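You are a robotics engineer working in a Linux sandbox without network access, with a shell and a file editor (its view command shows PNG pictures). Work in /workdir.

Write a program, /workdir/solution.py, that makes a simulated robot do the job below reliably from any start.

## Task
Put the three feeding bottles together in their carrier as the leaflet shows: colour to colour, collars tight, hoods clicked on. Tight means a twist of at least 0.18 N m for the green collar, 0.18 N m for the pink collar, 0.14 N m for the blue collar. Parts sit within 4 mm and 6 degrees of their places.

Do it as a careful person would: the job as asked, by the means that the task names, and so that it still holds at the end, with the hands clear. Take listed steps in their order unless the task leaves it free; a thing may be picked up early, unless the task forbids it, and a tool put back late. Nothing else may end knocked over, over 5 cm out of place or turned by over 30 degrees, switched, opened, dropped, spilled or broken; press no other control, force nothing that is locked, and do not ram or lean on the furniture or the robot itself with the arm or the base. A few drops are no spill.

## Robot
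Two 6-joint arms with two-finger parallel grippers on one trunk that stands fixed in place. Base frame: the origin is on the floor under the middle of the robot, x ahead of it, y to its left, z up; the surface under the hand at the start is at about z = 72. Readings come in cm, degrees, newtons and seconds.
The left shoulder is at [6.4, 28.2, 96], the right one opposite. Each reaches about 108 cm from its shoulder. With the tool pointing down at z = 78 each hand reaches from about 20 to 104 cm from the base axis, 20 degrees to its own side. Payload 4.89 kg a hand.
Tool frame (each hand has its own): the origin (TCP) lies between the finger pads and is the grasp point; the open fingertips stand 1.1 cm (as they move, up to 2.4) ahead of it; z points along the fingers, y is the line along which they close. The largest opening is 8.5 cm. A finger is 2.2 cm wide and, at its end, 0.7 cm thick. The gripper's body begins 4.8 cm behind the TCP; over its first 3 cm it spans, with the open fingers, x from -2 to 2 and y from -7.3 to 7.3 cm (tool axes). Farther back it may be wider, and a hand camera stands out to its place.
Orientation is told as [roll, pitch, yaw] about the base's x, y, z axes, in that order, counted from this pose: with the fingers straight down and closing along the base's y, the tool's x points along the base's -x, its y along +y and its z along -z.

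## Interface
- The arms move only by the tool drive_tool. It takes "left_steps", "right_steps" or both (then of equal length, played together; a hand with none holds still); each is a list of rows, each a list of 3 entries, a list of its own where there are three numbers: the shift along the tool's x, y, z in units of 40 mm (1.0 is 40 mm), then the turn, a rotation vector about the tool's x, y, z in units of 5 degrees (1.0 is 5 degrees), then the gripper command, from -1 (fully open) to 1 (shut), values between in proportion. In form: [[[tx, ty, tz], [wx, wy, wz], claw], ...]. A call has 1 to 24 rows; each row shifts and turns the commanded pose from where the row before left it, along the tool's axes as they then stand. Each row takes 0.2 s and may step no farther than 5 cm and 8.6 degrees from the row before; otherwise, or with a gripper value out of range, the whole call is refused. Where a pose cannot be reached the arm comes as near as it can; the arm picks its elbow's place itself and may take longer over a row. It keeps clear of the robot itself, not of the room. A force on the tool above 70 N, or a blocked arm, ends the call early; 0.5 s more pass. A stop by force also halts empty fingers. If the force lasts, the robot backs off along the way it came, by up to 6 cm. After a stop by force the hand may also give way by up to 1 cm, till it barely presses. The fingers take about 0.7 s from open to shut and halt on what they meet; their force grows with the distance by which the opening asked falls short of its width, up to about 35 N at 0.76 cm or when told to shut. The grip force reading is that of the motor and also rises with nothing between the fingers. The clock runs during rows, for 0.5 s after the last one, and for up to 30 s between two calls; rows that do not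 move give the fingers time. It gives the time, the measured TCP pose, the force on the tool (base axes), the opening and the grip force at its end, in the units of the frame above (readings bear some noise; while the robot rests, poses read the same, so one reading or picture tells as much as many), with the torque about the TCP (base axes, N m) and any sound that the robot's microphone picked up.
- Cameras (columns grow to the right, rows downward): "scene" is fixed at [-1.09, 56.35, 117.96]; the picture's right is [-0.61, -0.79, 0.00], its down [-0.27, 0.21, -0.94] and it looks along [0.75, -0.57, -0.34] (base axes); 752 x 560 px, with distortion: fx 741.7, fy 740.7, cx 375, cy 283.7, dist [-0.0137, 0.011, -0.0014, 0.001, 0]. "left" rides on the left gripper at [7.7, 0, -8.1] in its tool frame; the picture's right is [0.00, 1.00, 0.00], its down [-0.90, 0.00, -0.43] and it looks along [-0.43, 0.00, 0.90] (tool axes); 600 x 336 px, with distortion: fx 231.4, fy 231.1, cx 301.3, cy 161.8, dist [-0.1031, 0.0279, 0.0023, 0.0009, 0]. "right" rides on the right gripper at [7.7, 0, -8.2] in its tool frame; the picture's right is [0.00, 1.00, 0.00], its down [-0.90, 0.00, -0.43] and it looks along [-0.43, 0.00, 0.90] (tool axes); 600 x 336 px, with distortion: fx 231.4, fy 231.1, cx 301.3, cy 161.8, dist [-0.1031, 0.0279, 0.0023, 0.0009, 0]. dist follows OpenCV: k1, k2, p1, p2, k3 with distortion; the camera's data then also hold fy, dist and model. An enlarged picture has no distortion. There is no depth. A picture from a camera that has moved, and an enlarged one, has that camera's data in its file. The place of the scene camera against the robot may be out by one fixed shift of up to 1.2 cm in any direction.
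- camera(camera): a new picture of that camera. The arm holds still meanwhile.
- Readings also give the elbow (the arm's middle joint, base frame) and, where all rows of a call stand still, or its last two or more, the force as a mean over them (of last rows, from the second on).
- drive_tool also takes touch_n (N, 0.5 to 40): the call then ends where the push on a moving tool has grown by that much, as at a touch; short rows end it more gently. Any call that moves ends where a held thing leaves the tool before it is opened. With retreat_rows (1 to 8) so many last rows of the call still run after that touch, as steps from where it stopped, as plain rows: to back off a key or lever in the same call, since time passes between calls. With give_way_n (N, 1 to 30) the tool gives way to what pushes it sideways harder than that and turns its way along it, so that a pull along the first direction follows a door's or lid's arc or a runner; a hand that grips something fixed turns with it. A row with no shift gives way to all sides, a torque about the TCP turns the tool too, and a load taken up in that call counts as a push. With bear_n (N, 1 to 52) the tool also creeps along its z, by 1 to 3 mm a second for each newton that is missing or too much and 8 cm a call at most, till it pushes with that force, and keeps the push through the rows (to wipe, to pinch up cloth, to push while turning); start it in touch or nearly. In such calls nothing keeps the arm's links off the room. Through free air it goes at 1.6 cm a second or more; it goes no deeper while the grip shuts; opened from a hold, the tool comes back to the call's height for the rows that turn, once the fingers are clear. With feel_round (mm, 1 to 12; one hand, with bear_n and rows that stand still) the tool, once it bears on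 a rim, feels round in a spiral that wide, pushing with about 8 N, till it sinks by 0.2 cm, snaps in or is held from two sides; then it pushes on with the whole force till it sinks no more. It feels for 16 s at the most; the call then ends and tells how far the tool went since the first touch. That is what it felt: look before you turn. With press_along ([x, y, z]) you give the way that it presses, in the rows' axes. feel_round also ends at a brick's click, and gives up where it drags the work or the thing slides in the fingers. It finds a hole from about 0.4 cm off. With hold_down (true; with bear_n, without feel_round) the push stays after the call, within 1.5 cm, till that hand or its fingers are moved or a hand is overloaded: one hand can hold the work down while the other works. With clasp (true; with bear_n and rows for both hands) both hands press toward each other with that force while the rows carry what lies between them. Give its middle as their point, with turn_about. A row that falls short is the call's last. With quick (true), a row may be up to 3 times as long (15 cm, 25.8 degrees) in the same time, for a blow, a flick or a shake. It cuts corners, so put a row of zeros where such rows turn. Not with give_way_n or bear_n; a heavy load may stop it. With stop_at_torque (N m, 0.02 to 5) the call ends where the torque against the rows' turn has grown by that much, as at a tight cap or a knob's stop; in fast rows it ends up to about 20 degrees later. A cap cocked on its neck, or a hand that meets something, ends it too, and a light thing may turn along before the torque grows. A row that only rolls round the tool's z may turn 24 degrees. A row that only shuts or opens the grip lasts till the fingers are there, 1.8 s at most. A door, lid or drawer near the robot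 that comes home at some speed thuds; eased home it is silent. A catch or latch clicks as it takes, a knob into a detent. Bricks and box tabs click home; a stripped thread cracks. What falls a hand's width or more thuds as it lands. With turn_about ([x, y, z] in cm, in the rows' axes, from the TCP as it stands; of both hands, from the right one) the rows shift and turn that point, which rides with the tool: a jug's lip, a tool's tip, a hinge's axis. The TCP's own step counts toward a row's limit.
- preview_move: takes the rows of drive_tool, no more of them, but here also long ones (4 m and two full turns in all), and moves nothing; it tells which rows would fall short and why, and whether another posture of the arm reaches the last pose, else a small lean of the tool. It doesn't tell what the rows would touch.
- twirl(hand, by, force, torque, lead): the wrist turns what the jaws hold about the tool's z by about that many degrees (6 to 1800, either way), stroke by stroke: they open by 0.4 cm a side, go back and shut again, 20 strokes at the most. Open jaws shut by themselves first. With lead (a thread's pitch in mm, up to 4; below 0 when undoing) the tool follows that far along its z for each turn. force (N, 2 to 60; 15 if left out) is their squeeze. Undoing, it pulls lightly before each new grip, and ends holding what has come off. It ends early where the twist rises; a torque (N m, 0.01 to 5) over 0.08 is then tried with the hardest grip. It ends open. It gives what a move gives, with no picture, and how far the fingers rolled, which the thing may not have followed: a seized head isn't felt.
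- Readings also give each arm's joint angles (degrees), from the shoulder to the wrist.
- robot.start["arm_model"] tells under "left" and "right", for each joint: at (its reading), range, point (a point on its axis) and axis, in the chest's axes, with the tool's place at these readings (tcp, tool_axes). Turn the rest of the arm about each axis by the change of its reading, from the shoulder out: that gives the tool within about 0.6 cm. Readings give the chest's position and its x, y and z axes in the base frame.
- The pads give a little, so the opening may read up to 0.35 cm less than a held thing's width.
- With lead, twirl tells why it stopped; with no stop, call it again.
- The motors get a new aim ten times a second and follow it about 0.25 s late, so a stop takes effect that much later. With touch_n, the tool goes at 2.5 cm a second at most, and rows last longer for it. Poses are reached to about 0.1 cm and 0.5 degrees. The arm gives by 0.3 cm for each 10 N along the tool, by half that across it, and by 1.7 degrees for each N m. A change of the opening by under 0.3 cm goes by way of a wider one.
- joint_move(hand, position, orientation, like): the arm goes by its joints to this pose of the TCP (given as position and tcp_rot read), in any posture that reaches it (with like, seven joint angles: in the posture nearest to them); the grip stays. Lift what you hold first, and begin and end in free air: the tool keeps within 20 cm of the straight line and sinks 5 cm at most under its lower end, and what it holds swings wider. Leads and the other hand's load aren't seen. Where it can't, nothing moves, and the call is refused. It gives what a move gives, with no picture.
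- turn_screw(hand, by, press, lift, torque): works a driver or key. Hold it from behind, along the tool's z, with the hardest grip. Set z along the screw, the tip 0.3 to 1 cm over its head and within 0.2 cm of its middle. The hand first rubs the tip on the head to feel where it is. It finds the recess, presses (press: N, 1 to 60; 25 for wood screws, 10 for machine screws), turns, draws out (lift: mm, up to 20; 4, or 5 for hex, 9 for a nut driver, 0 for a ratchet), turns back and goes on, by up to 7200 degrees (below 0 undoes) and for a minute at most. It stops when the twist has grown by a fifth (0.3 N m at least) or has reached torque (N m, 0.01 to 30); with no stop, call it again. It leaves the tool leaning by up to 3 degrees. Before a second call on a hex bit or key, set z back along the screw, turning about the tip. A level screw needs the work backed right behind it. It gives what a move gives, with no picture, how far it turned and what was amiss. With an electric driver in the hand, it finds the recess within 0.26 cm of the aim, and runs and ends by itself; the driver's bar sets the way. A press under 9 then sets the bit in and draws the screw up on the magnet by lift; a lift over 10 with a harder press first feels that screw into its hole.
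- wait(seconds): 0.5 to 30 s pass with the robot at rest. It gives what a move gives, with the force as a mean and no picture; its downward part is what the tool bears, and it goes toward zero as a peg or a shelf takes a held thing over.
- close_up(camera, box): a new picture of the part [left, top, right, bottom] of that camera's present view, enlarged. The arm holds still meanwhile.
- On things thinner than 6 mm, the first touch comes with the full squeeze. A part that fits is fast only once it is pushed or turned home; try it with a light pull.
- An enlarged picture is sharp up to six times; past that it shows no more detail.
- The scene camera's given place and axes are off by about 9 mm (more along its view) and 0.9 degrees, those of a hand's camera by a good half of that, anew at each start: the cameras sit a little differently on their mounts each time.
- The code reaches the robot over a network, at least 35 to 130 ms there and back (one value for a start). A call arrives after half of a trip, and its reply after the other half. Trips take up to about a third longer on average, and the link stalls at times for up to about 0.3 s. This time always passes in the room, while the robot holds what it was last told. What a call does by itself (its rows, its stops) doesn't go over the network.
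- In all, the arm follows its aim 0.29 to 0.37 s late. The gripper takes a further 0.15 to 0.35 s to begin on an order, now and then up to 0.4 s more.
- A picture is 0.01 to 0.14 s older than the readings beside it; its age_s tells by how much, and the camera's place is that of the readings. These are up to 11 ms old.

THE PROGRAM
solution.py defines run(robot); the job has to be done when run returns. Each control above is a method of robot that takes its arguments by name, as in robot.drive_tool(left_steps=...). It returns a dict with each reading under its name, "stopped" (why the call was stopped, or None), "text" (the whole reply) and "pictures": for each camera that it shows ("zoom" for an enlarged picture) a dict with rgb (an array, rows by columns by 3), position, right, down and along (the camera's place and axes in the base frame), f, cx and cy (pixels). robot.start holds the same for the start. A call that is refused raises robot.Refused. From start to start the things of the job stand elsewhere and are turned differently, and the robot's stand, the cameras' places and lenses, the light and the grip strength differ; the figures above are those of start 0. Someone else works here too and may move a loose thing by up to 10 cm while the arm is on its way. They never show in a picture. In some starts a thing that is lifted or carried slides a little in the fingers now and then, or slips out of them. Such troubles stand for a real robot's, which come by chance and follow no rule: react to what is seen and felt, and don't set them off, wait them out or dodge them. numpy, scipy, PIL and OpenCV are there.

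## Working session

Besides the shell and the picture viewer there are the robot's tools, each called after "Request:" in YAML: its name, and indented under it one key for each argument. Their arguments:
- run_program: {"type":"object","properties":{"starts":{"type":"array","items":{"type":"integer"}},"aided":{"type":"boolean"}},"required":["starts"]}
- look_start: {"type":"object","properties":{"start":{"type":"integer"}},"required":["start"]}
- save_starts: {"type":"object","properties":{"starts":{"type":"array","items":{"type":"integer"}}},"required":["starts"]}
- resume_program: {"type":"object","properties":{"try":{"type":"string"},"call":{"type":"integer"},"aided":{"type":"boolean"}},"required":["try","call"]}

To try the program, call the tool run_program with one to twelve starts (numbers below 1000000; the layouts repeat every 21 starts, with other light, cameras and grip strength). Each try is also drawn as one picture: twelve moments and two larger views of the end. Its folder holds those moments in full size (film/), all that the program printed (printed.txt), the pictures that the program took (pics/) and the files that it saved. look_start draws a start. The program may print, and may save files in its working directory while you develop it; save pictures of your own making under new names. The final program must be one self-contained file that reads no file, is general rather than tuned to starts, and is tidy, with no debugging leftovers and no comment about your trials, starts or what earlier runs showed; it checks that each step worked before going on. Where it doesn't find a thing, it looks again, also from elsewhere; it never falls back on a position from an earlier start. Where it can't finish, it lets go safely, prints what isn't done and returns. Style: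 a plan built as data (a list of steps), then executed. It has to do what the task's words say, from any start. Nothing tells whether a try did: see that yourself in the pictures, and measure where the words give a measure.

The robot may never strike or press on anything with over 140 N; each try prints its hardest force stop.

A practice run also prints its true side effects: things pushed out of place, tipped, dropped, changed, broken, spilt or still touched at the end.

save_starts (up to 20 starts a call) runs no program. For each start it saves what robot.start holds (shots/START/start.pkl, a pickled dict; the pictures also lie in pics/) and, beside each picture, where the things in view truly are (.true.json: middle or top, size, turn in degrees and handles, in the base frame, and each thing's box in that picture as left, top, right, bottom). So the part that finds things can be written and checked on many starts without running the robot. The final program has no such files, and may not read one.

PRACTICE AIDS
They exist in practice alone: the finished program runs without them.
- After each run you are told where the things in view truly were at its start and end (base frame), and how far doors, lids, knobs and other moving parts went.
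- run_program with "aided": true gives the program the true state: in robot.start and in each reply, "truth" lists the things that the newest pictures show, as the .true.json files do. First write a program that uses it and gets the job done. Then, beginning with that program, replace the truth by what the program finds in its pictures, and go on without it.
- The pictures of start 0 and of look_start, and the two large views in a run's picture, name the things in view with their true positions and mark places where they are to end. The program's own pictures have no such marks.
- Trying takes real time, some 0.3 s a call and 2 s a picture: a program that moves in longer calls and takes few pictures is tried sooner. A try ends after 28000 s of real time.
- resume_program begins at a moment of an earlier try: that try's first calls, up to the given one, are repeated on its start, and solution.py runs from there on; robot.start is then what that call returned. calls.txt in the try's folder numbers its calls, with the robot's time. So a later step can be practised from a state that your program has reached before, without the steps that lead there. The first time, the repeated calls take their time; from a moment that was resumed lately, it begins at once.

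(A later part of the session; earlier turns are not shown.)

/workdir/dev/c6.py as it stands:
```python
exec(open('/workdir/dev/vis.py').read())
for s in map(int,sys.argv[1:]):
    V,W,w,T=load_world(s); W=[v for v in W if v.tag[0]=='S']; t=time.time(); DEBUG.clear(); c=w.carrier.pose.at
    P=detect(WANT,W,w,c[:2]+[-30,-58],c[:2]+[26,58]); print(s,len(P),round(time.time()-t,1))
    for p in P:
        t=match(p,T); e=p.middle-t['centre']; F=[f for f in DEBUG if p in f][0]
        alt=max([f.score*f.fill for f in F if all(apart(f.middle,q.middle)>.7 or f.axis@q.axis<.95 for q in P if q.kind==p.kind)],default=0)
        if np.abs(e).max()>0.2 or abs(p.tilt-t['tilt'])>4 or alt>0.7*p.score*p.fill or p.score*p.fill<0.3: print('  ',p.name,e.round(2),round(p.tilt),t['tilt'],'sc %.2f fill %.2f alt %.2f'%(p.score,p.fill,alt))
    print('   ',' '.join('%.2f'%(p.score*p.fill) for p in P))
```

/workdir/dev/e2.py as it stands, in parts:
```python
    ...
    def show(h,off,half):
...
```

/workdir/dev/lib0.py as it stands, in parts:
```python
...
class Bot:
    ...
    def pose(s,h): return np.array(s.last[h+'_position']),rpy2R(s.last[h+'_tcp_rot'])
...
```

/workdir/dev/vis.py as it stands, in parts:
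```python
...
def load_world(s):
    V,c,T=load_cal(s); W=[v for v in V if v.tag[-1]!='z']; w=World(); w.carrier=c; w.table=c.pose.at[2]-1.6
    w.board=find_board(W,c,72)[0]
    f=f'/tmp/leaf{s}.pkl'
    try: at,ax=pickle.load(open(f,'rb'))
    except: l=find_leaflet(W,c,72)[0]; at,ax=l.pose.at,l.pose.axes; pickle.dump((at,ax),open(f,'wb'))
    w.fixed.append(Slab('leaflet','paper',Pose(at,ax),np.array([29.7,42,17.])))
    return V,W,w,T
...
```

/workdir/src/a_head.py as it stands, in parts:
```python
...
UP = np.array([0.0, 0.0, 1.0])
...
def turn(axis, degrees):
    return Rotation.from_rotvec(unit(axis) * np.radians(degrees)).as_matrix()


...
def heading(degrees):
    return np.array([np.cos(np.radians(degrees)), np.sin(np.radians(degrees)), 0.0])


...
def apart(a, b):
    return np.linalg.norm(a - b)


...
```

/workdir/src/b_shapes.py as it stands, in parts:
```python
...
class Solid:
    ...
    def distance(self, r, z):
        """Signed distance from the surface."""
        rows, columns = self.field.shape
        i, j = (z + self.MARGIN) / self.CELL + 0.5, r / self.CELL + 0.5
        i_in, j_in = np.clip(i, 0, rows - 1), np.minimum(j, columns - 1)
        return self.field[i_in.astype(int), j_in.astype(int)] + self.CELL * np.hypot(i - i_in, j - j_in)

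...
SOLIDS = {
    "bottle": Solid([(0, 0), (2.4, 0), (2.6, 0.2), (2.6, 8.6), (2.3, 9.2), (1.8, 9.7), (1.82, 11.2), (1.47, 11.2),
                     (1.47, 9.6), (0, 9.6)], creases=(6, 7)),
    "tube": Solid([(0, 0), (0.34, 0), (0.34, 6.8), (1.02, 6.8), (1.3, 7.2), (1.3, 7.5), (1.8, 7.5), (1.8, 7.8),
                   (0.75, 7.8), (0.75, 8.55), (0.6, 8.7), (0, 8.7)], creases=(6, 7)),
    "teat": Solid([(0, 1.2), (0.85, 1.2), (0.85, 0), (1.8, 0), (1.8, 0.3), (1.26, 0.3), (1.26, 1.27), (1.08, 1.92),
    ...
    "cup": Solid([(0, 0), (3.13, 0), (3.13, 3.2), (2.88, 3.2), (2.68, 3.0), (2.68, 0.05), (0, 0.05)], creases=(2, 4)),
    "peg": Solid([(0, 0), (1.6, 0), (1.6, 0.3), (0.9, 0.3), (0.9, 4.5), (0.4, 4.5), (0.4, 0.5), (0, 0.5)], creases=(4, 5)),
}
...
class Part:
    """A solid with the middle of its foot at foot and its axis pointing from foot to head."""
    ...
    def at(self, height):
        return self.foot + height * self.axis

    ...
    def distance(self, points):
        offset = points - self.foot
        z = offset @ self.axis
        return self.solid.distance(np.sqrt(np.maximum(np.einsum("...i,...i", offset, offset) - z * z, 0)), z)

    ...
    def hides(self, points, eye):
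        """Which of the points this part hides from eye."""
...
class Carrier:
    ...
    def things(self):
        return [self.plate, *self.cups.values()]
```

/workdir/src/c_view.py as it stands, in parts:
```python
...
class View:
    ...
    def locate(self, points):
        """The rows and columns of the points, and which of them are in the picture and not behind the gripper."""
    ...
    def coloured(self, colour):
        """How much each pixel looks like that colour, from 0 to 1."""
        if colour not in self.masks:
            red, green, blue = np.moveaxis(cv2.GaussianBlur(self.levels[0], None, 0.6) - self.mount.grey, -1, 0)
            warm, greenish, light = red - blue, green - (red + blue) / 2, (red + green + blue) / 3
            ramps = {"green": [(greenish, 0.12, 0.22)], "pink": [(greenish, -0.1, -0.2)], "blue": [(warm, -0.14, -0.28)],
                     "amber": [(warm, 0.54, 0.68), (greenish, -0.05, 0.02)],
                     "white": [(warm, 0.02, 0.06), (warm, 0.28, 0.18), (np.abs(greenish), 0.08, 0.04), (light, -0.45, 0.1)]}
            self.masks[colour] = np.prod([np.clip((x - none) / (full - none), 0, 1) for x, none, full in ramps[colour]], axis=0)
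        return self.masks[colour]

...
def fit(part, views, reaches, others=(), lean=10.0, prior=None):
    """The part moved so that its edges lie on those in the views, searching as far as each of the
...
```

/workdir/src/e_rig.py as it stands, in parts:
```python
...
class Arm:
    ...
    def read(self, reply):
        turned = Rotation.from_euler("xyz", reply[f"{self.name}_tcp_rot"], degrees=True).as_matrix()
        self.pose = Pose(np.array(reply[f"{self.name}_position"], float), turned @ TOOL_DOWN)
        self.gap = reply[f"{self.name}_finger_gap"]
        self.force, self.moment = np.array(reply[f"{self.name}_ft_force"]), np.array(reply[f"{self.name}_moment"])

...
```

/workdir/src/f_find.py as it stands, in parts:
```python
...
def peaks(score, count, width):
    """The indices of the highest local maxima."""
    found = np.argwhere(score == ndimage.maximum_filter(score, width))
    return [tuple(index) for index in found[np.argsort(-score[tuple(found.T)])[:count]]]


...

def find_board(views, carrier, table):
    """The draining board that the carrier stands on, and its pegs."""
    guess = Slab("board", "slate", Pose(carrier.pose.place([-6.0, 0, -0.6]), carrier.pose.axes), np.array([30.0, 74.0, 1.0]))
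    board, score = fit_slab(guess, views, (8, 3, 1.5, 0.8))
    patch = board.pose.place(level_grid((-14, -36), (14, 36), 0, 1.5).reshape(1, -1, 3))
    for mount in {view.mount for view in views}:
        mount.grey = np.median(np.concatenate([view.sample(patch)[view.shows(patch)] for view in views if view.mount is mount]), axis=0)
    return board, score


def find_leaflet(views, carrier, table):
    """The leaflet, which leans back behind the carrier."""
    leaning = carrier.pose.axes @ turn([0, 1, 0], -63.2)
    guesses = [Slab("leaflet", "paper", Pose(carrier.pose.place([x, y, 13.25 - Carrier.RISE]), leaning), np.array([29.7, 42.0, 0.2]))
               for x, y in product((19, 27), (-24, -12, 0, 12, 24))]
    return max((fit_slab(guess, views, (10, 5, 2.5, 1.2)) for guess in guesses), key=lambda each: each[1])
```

View /workdir/dev/o.png

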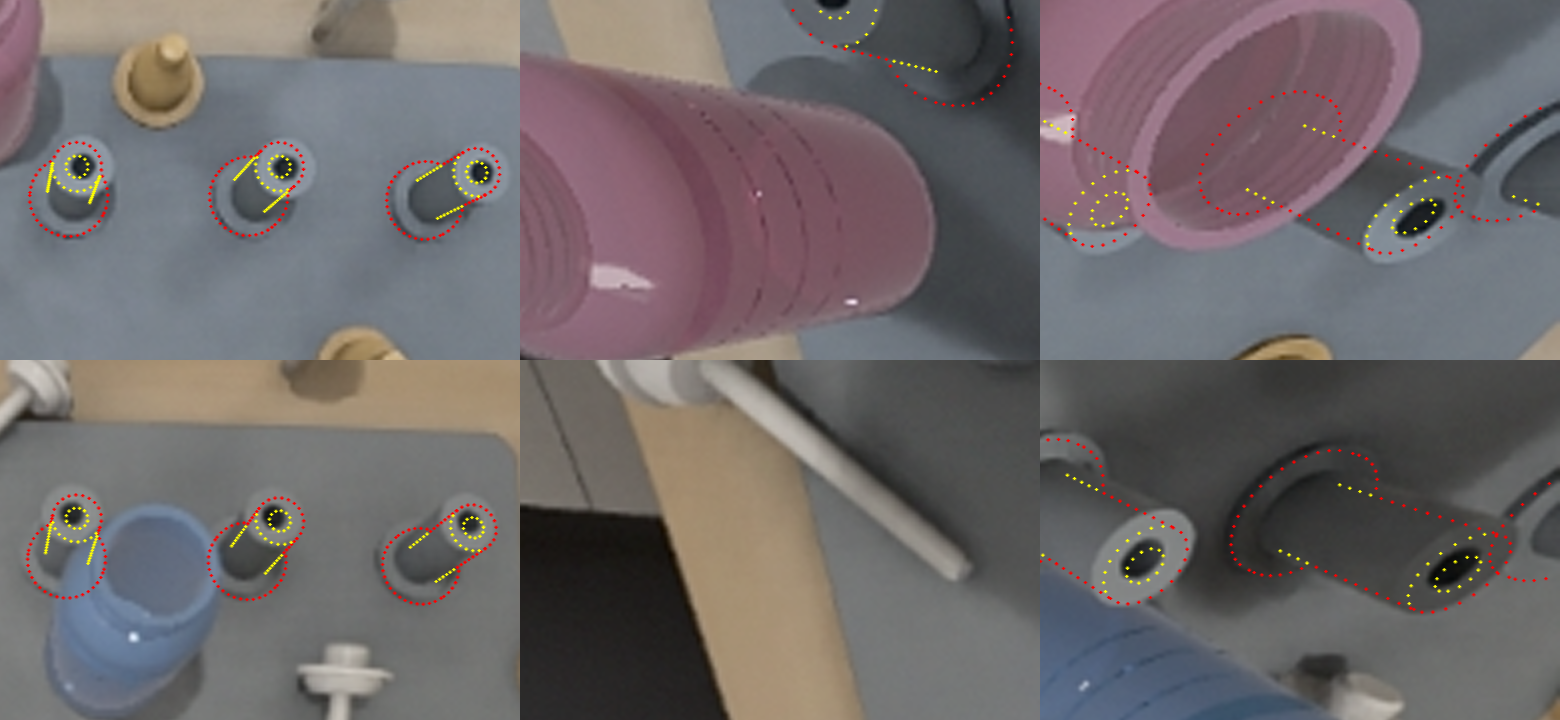

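```bash
cd /workdir && python - <<'E'
import re
def sub(f,a,b):
    s=open(f).read(); assert a in s,(f,a); open(f,'w').write(s.replace(a,b))
sub('src/b_shapes.py','[(0, 0), (1.6, 0), (1.6, 0.3), (0.9, 0.3), (0.9, 4.5), (0.4, 4.5), (0.4, 0.5), (0, 0.5)]','[(0, 0), (1.7, 0), (1.7, 0.4), (1.1, 0.4), (1.1, 4.5), (0.42, 4.5), (0.42, 0.1), (0, 0.1)]')
sub('src/f_find.py','''def find_board(views, carrier, table):
    """The draining board that the carrier stands on, and its pegs."""''','''def find_pegs(views, board):
    """The three pegs, at whichever end of the board they show."""
    ends = [[Part("peg", "grey", board.pose.place([-9 * end, y * end, 0])) for y in (17, 24.5, 32)] for end in (1, -1)]
    return max(ends, key=lambda pegs: sum(fit(peg, views, (0.5,), lean=0.1).score for peg in pegs))


def find_board(views, carrier):
    """The draining board that the carrier stands on. Its grey tells the cameras' colour cast."""''')
sub('src/f_find.py','def find_leaflet(views, carrier, table):','def find_leaflet(views, carrier):')
sub('dev/vis.py','find_board(W,c,72)[0]','find_board(W,c)[0]; w.fixed+=[w.board]+find_pegs(W,w.board)')
sub('dev/vis.py','find_leaflet(W,c,72)','find_leaflet(W,c)')
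sub('src/c_view.py','''        """How much each pixel looks like that colour, from 0 to 1."""''','''        """How much each pixel looks like that colour, from 0 to 1, and where that tells anything:
        wide white areas, such as the floor, do not."""''')
sub('src/c_view.py','''            self.masks[colour] = np.prod([np.clip((x - none) / (full - none), 0, 1) for x, none, full in ramps[colour]], axis=0)
''','''            mask = np.prod([np.clip((x - none) / (full - none), 0, 1) for x, none, full in ramps[colour]], axis=0)
            telling = np.ones(mask.shape, bool)
            if colour == "white":
                width = int(5 * self.f[0] / max(self.eye[2] - 78, 10))
                wide = cv2.morphologyEx(np.uint8(mask > 0.15), cv2.MORPH_CLOSE, np.ones((3, 3)))
                wide = cv2.morphologyEx(wide, cv2.MORPH_OPEN, np.ones((width, width)))
                telling = cv2.dilate(wide, np.ones((width // 4 + 1,) * 2)) == 0
            self.masks[colour] = mask, telling
''')
E
cat > src/g_detect.py <<'E'
# ---------------------------------------------------------------- finding the parts

# The tilts, in degrees from upright, at which each kind of part can rest on a level surface.
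RESTS = {"bottle": (0, 90, 180), "hood": (0, 94, 180), "collar": (0, 90, 180), "teat": (0, 108, 180), "tube": (0, 79, 180)}


class ColourVolume:
    """How much each place over the table looks like each colour, on average over the views."""
    CELL = 0.5

    def __init__(self, views, low, high, colours, known):
        self.low = np.array(low, float)
        grid = np.stack(np.meshgrid(*(np.arange(a, b, self.CELL) for a, b in zip(low, high)), indexing="ij"), -1)
        self.points = grid.astype(np.float32)
        sums = {colour: np.zeros((2, *grid.shape[:3]), np.float32) for colour in colours}
        for view in views:
            rows, columns, seen = view.locate(self.points)
            for colour, (total, count) in sums.items():
                mask, telling = view.coloured(colour)
                counts = seen & telling[rows, columns]
                total += mask[rows, columns] * counts
                count += counts
        self.shares = {colour: total / np.maximum(count + 0.3, min(len(views), 3)) for colour, (total, count) in sums.items()}
        for thing in known:
            self.remove(thing)

    def remove(self, thing):
        """Takes out what a known thing accounts for."""
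        first, last = (np.maximum((thing.middle + sign * (thing.size + 1) - self.low) / self.CELL, 0).astype(int) for sign in (-1, 1))
        box = tuple(slice(a, b + 1) for a, b in zip(first, last))
        taken = thing.distance(self.points[box]) < (0.2 if thing.kind == "board" else 0.6)
        for share in self.shares.values():
            share[box][taken] = 0

    def guesses(self, kind, colour, world, count):
        """The resting poses in which a part would best be filled with its colour: a few at each of
        that many places."""
        share, ground = self.shares[colour], world.ground(self.points[:, :, 0])
        spots = np.argwhere(ndimage.maximum_filter(share.max(axis=2) > 0.5, 7))
        found = []
        for tilt in RESTS[kind] if len(spots) else ():
            for direction in range(0, 360, 15 if 0 < tilt < 180 else 360):
                axis = turn(heading(direction), tilt) @ UP
                part = Part(kind, colour, -axis * SOLIDS[kind].height / 2, axis)
                points = part.surface(0.8)
                rise = -points[:, 2].min()
                points = points[np.linspace(0, len(points) - 1, 40).astype(int)] * [0.85, 0.85, 1]
                bases = np.c_[spots, (ground[tuple(spots.T)] + rise - self.low[2]) / self.CELL]
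                index = np.clip(np.rint(bases[:, None] + points / self.CELL).astype(int), 0, np.array(share.shape) - 1)
                fill = np.zeros(share.shape[:2])
                fill[tuple(spots.T)] = share[tuple(np.moveaxis(index, -1, 0))].mean(axis=1)
                for spot in peaks(fill, count, 9):
                    middle = [*self.points[spot][0, :2], ground[spot] + rise]
                    found.append(replace(part, foot=part.foot + middle, score=fill[spot] + 0.1 * (tilt == 0)))
        places = []
        for part in sorted(found, key=lambda part: -part.score):
            place = next((place for place in places if apart(place[0].middle, part.middle) < part.size + 0.5), None)
            if place is None:
                places.append([part])
            elif len(place) < 4 and all(part.axis @ other.axis < 0.75 for other in place):
                place.append(part)
        return [part for place in places[:count] for part in place if part.score > max(0.3, 0.6 * place[0].score)]


def resting(world):
    """A prior for fit: the part's lowest point lies on the table or the board."""
    def prior(part):
        points = part.surface(0.4)
        ground = world.ground(points)
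        lowest = np.argmin(points[:, 2] - ground)
        return [(UP, points[lowest], ground[lowest], 0.1)]
    return prior


def filled(part, views, others=()):
    """How much of what the views show of the part has its colour."""
    points = part.surface(0.8)
    points = part.at((points - part.foot) @ part.axis[:, None]) * 0.2 + points * 0.8
    shares = []
    for view in views:
        rows, columns, seen = view.locate(points)
        for other in others:
            seen[seen] = ~other.hides(points[seen], view.eye)
        shares.append(view.coloured(part.colour)[0][rows[seen], columns[seen]])
    shares = np.concatenate(shares)
    return shares.mean() if len(shares) else 0.0


def fit_loose(guess, views, world, others, reaches=(1.2, 0.7, 0.4), lean=14):
    """A part that rests on the table, fitted to the views and scored by its edges and its colour."""
    others = [other for other in others if isinstance(other, Part) and apart(other.middle, guess.middle) < 20]
    part = fit(guess, views, reaches, others, lean, resting(world))
    return replace(part, score=part.score * filled(part, views, others))


def detect(wanted, views, world, low, high):
    """Finds the wanted (kind, colour) pairs in the box from low to high, as far as they are there."""
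    volume = ColourVolume(views, (*low, world.table + 0.25), (*high, world.table + 13), {colour for _, colour in wanted}, world.things())
    found = []
    for kind, colour in sorted(set(wanted), key=lambda pair: (list(RESTS).index(pair[0]), pair)):
        count = wanted.count((kind, colour))
        fits = [fit_loose(guess, views, world, world.things() + found) for guess in volume.guesses(kind, colour, world, 2 + 2 * count)]
        DEBUG.append(fits)
        for part in sorted(fits, key=lambda part: -part.score):
            surface = part.surface()
            if count and part.score > 0.2 and all(other.distance(surface).min() > -0.1 for other in found):
                found.append(part)
                volume.remove(part)
                count -= 1
    return found


DEBUG = []
E
sed -i 's/f.score\*f.fill/f.score/; s/p.score\*p.fill/p.score/g; s/ fill %.2f alt/ alt/; s/p.score,p.fill,alt/p.score,alt/' dev/c6.py
(python dev/c6.py 0 1 2 3 5 > /tmp/a.txt 2>&1 &  python dev/c6.py 6 7 9 13 16 > /tmp/b.txt 2>&1; wait); cat /tmp/a.txt /tmp/b.txt
```

```text
0 15 37.9
   blue bottle [0.05 0.06 0.06] 1 0 sc 0.48 alt 0.40
   green bottle [0.03 0.02 0.11] 1 0 sc 0.63 alt 0.54
   pink bottle [0.03 0.04 0.07] 0 0 sc 0.57 alt 0.52
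   blue collar [0.   0.05 0.13] 2 0 sc 0.76 alt 0.65
   green collar [0.01 0.05 0.17] 2 0 sc 0.73 alt 0.62
   white tube [-0.01  0.06  0.21] 80 79 sc 0.62 alt 0.26
   white tube [-0.6  -0.    0.17] 10 0 sc 0.36 alt 0.26
    0.48 0.63 0.57 0.60 0.67 0.77 0.76 0.73 0.74 0.66 0.61 0.58 0.62 0.38 0.36
1 15 31.9
   blue bottle [-0.11  0.13 -0.38] 178 0 sc 0.39 alt 0.38
   green bottle [-0.    0.02  0.06] 1 0 sc 0.58 alt 0.50
   pink bottle [0.05 0.04 0.1 ] 0 0 sc 0.50 alt 0.42
   green hood [-0.02 -0.04  0.03] 2 0 sc 0.60 alt 0.49
   blue collar [-0.04  0.01  0.07] 5 0 sc 0.75 alt 0.62
   green collar [-0.04 -0.    0.19] 7 0 sc 0.72 alt 0.58
   pink collar [-0.03 -0.02  0.17] 3 0 sc 0.73 alt 0.60
    0.39 0.58 0.50 0.54 0.60 0.69 0.75 0.72 0.73 0.62 0.61 0.60 0.64 0.61 0.40
2 15 31.3
   green bottle [0.   0.06 0.03] 1 0 sc 0.56 alt 0.48
   pink bottle [-0.01  0.04  0.05] 0 0 sc 0.57 alt 0.48
   blue hood [-0.    0.01 -0.07] 1 0 sc 0.74 alt 0.61
   blue collar [-0.02  0.05 -0.02] 15 13 sc 0.74 alt 0.78
   green collar [ 0.05  0.04 -0.04] 1 0 sc 0.67 alt 0.61
   pink collar [-0.03  0.03 -0.03] 14 14 sc 0.72 alt 0.59
    0.88 0.56 0.57 0.74 0.76 0.80 0.74 0.67 0.72 0.63 0.57 0.56 0.61 0.59 0.53
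3 15 30.5
   blue bottle [-0.02  0.05  0.09] 0 0 sc 0.53 alt 0.52
   green bottle [-0.    0.05  0.04] 1 0 sc 0.52 alt 0.44
   pink bottle [0.01 0.03 0.04] 0 0 sc 0.53 alt 0.47
   blue hood [-0.02  0.08 -0.03] 8 0 sc 0.55 alt 0.40
   blue collar [-0.02  0.03  0.1 ] 3 0 sc 0.75 alt 0.63
   green collar [-0.03  0.03  0.11] 3 0 sc 0.69 alt 0.60
   pink collar [ 0.07  0.02 -0.  ] 19 17 sc 0.73 alt 0.58
   amber teat [ 0.01  0.03 -0.13] 1 0 sc 0.49 alt 0.35
   white tube [-0.22 -0.28  0.13] 6 0 sc 0.41 alt 0.22
   white tube [0.39 0.03 0.17] 6 0 sc 0.38 alt 0.22
    0.53 0.52 0.53 0.55 0.75 0.71 0.75 0.69 0.73 0.65 0.53 0.49 0.44 0.41 0.38
5 15 30.7
   blue bottle [-0.05  0.05  0.03] 0 0 sc 0.55 alt 0.49
   green bottle [-0.02  0.11  0.02] 0 0 sc 0.62 alt 0.51
   blue collar [0.05 0.04 0.09] 2 0 sc 0.77 alt 0.66
   green collar [0.06 0.04 0.06] 2 0 sc 0.74 alt 0.63
   pink collar [0.07 0.05 0.  ] 17 17 sc 0.73 alt 0.53
    0.55 0.62 0.80 0.83 0.82 0.77 0.77 0.74 0.73 0.68 0.67 0.63 0.66 0.60 0.48
6 15 35.7
   blue bottle [-0.08 -0.05  0.13] 1 0 sc 0.33 alt 0.32
   green bottle [-0.09 -0.    0.09] 0 0 sc 0.42 alt 0.35
   blue hood [-12.29 -15.24   0.15] 4 0 sc 0.48 alt 0.46
   green hood [0.16 0.01 0.02] 0 0 sc 0.58 alt 0.41
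   blue collar [12.24 15.16  1.53] 127 0 sc 0.27 alt 0.70
   green collar [ 0.09 -0.12  0.16] 3 0 sc 0.73 alt 0.59
   pink collar [0.05 0.09 0.13] 2 0 sc 0.73 alt 0.60
   white tube [0.03 0.31 0.26] 8 0 sc 0.37 alt 0.23
   white tube [-0.03  0.38  0.23] 7 0 sc 0.34 alt 0.23
   white tube [ 0.44 -0.24  0.21] 8 0 sc 0.31 alt 0.23
    0.33 0.42 0.67 0.48 0.58 0.67 0.27 0.73 0.73 0.50 0.50 0.47 0.37 0.34 0.31
7 15 31.2
   blue bottle [0.05 0.03 0.09] 1 0 sc 0.63 alt 0.61
   green bottle [-0.05  0.07  0.06] 1 0 sc 0.64 alt 0.57
   blue hood [-0.01  0.03  0.02] 2 0 sc 0.51 alt 0.43
   blue collar [-0.03  0.04  0.12] 3 0 sc 0.75 alt 0.65
   green collar [-0.04  0.03  0.12] 2 0 sc 0.72 alt 0.62
   pink collar [0.02 0.02 0.09] 13 13 sc 0.72 alt 0.59
    0.63 0.64 0.80 0.51 0.72 0.74 0.75 0.72 0.72 0.61 0.54 0.53 0.62 0.54 0.50
9 15 31.9
   blue bottle [0.02 0.13 0.02] 1 0 sc 0.45 alt 0.42
   green bottle [0.01 0.07 0.04] 1 0 sc 0.51 alt 0.43
   pink bottle [ 0.21 -0.07 -0.01] 91 90 sc 0.65 alt 0.41
   blue collar [0.   0.01 0.15] 4 0 sc 0.73 alt 0.61
   green collar [0.04 0.02 0.14] 3 0 sc 0.74 alt 0.71
   pink collar [0.04 0.04 0.11] 3 0 sc 0.72 alt 0.59
   white tube [ 0.03 -0.29  0.07] 5 0 sc 0.39 alt 0.26
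    0.45 0.51 0.65 0.70 0.80 0.69 0.73 0.74 0.72 0.59 0.53 0.52 0.53 0.48 0.39
13 15 31.6
   blue bottle [0.02 0.01 0.05] 0 0 sc 0.55 alt 0.53
   green bottle [0.02 0.   0.07] 0 0 sc 0.48 alt 0.39
   pink bottle [-0.   -0.04  0.08] 0 0 sc 0.54 alt 0.50
   blue hood [-0.08 -0.03  0.04] 14 15 sc 0.73 alt 0.56
   blue collar [-0.01  0.03  0.05] 13 14 sc 0.75 alt 0.64
   green collar [ 0.   -0.02  0.1 ] 4 0 sc 0.74 alt 0.63
   pink collar [ 0.02 -0.03  0.2 ] 3 0 sc 0.72 alt 0.60
   white tube [-0.23 -0.35  0.06] 7 0 sc 0.42 alt 0.24
    0.55 0.48 0.54 0.73 0.74 0.77 0.75 0.74 0.72 0.65 0.63 0.60 0.59 0.55 0.42
16 15 30.4
   blue bottle [-0.    0.04  0.04] 1 0 sc 0.59 alt 0.55
   green bottle [-0.03  0.07  0.12] 1 0 sc 0.65 alt 0.58
   pink bottle [-0.02  0.03  0.08] 1 0 sc 0.56 alt 0.45
   blue collar [-0.03  0.01  0.15] 3 0 sc 0.73 alt 0.66
   green collar [-0.05 -0.01  0.2 ] 3 0 sc 0.72 alt 0.62
   pink collar [-0.03 -0.    0.16] 3 0 sc 0.70 alt 0.58
   white tube [-0.05 -0.04  0.23] 80 79 sc 0.51 alt 0.28
   white tube [-0.34  0.06  0.22] 5 0 sc 0.40 alt 0.28
    0.59 0.65 0.56 0.55 0.73 0.72 0.73 0.72 0.70 0.58 0.53 0.52 0.59 0.51 0.40
```

```bash
cd /workdir && ls -t dev/*.py | head -40 | tr '\n' ' '; grep -l "stop_at_torque\|stroke" dev/*.py; cat dev/e6.py 2>/dev/null | head -70; cat dev/lib0.py | head -70
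```

```text
dev/c6.py dev/vis.py dev/c9.py dev/c8.py dev/c7.py dev/c5.py dev/c4.py dev/c3.py dev/c2.py dev/e7.py dev/t4.py dev/t3.py dev/mock.py dev/t2.py dev/t1.py dev/e6.py dev/rect2.py dev/e5.py dev/lib0.py dev/e4.py dev/c1.py dev/e3.py dev/rect.py dev/e2.py dev/mt.py dev/e1.py dev/mont.py dev/lay.py dev/e6.py
def run(robot):
    b=Bot(robot); b.g['right']=1
    cup=np.array([74.52,5.2,0]); Z=np.array([0,0,1.])
    sc=robot.camera(camera='scene')['pictures']['scene']
    def T(): 
        b.up(robot.close_up(camera='scene',box=[250,180,420,340]))
        c=[t for t in b.truth if t['name']=='green collar'][0]; o=[t for t in b.truth if t['name']=='green feeding bottle'][0]
        print('    collar',c['centre'],c['foot_top_z'],c['tilt'],'bottle',o['centre'],o['yaw'],'rel',(o['yaw']-c['yaw'])%360)
    b.grip('right',gap2g(6.4)); b.move('right',cup+Z*100,[0,0,0],verbose=False); T()
    R=Rot.from_euler('z',-50,degrees=True).as_matrix()@Rot.from_euler('y',-58,degrees=True).as_matrix()@R0
    P=cup+Z*80.3
    b.move('right',[60,-25,105],[0,0,0],verbose=False)
    b.move('left',P-R[:,2]*8+Z*14,R,g=gap2g(6.6)); b.exact('left',P-R[:,2]*8,R); b.exact('left',P,R); b.grip('left',1)
    b.move('right',cup+Z*102,[0,0,-25]); b.exact('right',cup+Z*90,[0,0,-25]); b.exact('right',cup+Z*86.6,[0,0,-25]); T()
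    b.zoom('scene',sc,cup+Z*88,16)
    tot=0
    for k in range(14):
        b.grip('right',1)
        for j in range(5):
            r=b.up(robot.drive_tool(right_steps=[[[0,0,0.3*5/360/4],[0,0,1],1]]*2,stop_at_torque=0.3)); tot+=10
            print(tot,'yaw',r['right_tcp_rot'][2],'z',r['right_position'][2],'F',r['right_ft_force'],'M',r['right_moment'],'LM',r['left_moment'],[l[:200] for l in r['text'].split('\n') if l.startswith(('heard','stopped'))])
            if r['stopped']: break
        T()
        if r['stopped']: break
        b.grip('right',gap2g(6.2))
        p=b.pose('right')[0]; b.move('right',[cup[0],cup[1],p[2]],[0,0,-25],verbose=False)
    for j in range(25):
        r=b.up(robot.drive_tool(right_steps=[[[0,0,0],[0,0,0.4],1]]+[[[0,0,0],[0,0,0],1]]*2))
        print('more yaw',r['right_tcp_rot'][2],'M',r['right_moment'][2],'LM',r['left_moment'][2],[l[:200] for l in r['text'].split('\n') if l.startswith(('heard','stopped'))])
        if j%5==4: T()
import numpy as np, time, pickle
from scipy.spatial.transform import Rotation as Rot
R0=np.diag([-1.,1,-1])
def rpy2R(r): return Rot.from_euler('xyz',r,degrees=True).as_matrix()@R0
def R2rpy(R): return Rot.from_matrix(R@R0).as_euler('xyz',degrees=True)
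class Bot:
    def __init__(s,robot):
        s.r=robot; s.last=robot.start; s.g={'left':-1.,'right':-1.}; s.truth=robot.start.get('truth')
    def up(s,r):
        if 'left_position' in r: s.last=r
        if r.get('truth'): s.truth=r['truth']
        return r
    def pose(s,h): return np.array(s.last[h+'_position']),rpy2R(s.last[h+'_tcp_rot'])
    def rows(s,h,p,R,g,step=4.,ang=8.):
        p0,Ra=s.pose(h); p=np.array(p,float)
        rv=Rot.from_matrix(Ra.T@R).as_rotvec()
        n=int(max(1,np.ceil(np.linalg.norm(p-p0)/step),np.ceil(np.degrees(np.linalg.norm(rv))/ang)))
        out=[]
        for i in range(n):
            Ri=Ra@Rot.from_rotvec(rv*i/n).as_matrix()
            out.append([list(map(float,Ri.T@(p-p0)/n/4)),list(map(float,np.degrees(rv)/n/5)),float(g)])
        return out
    def move(s,h,p,R=None,g=None,step=4.,ang=8.,verbose=True,**kw):
        if R is None: R=s.pose(h)[1]
        elif np.shape(R)==(3,): R=rpy2R(R)
        if g is not None: s.g[h]=g
        rows=s.rows(h,p,R,s.g[h],step,ang)
        for k in range(0,len(rows),24):
            t=time.time()
            r=s.up(s.r.drive_tool(**{h+'_steps':rows[k:k+24]},**kw))
            if verbose: s.say(h,r,'move %s n=%d rt=%.1f'%(np.round(p,2),len(rows),time.time()-t))
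            if r['stopped']: break
        return r
    def exact(s,h,p,R=None,**kw):
        if R is None: R=s.pose(h)[1]
        s.move(h,p,R,verbose=False,**kw)
        for k in range(3):
            s.up(s.r.wait(seconds=0.5)); e=np.linalg.norm(s.pose(h)[0]-p)
            if e<0.04: break
            s.move(h,p,R,verbose=False)
        s.say(h,s.last,'exact %s k=%d'%(np.round(p,2),k))
    def tr(s,name,near):
        T=[t for t in s.truth if name in t['name']]
        if not T: print('   no truth',name); return
        t=min(T,key=lambda t:np.linalg.norm(np.array(t['centre'])-near)); print('   TRUTH',t['name'],t['centre'],'yaw',t['yaw'],'tilt',t['tilt'],t['foot_top_z']); return t
    def grip(s,h,g,n=1,**kw):
        s.g[h]=g
        r=s.up(s.r.drive_tool(**{h+'_steps':[[[0,0,0],[0,0,0],float(g)]]*n},**kw)); s.say(h,r,'grip %.2f'%g); return r
    def say(s,h,r,tag=''):
        extra=[l for l in r['text'].split('\n') if not l.startswith(('left_','right_','chest','time')) and 'joints allow' not in l]
        print(tag,'| t',r['time'],r[h+'_position'],r[h+'_tcp_rot'],'F',r[h+'_ft_force'],'M',r[h+'_moment'],'gap',r[h+'_finger_gap'],r[h+'_grasp_force'],'STOP' if r['stopped'] else '',[e[:150] for e in extra] or '')
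    def zoom(s,cam,pic,P,half):
        d=np.array(P)-pic['position']; z=d@pic['along']
        u=pic['cx']+pic['f']*(d@pic['right'])/z; v=pic['cy']+pic['f']*(d@pic['down'])/z
        H,W=pic['rgb'].shape[:2]; hh=max(pic['f']*half/z,H/12); hw=hh*W/H
        u=np.clip(u,hw,W-hw); v=np.clip(v,hh,H-hh)
        return s.up(s.r.close_up(camera=cam,box=[int(u-hw),int(v-hh),int(u+hw),int(v+hh)]))
def gap2g(w): return 1-2*w/8.5
```

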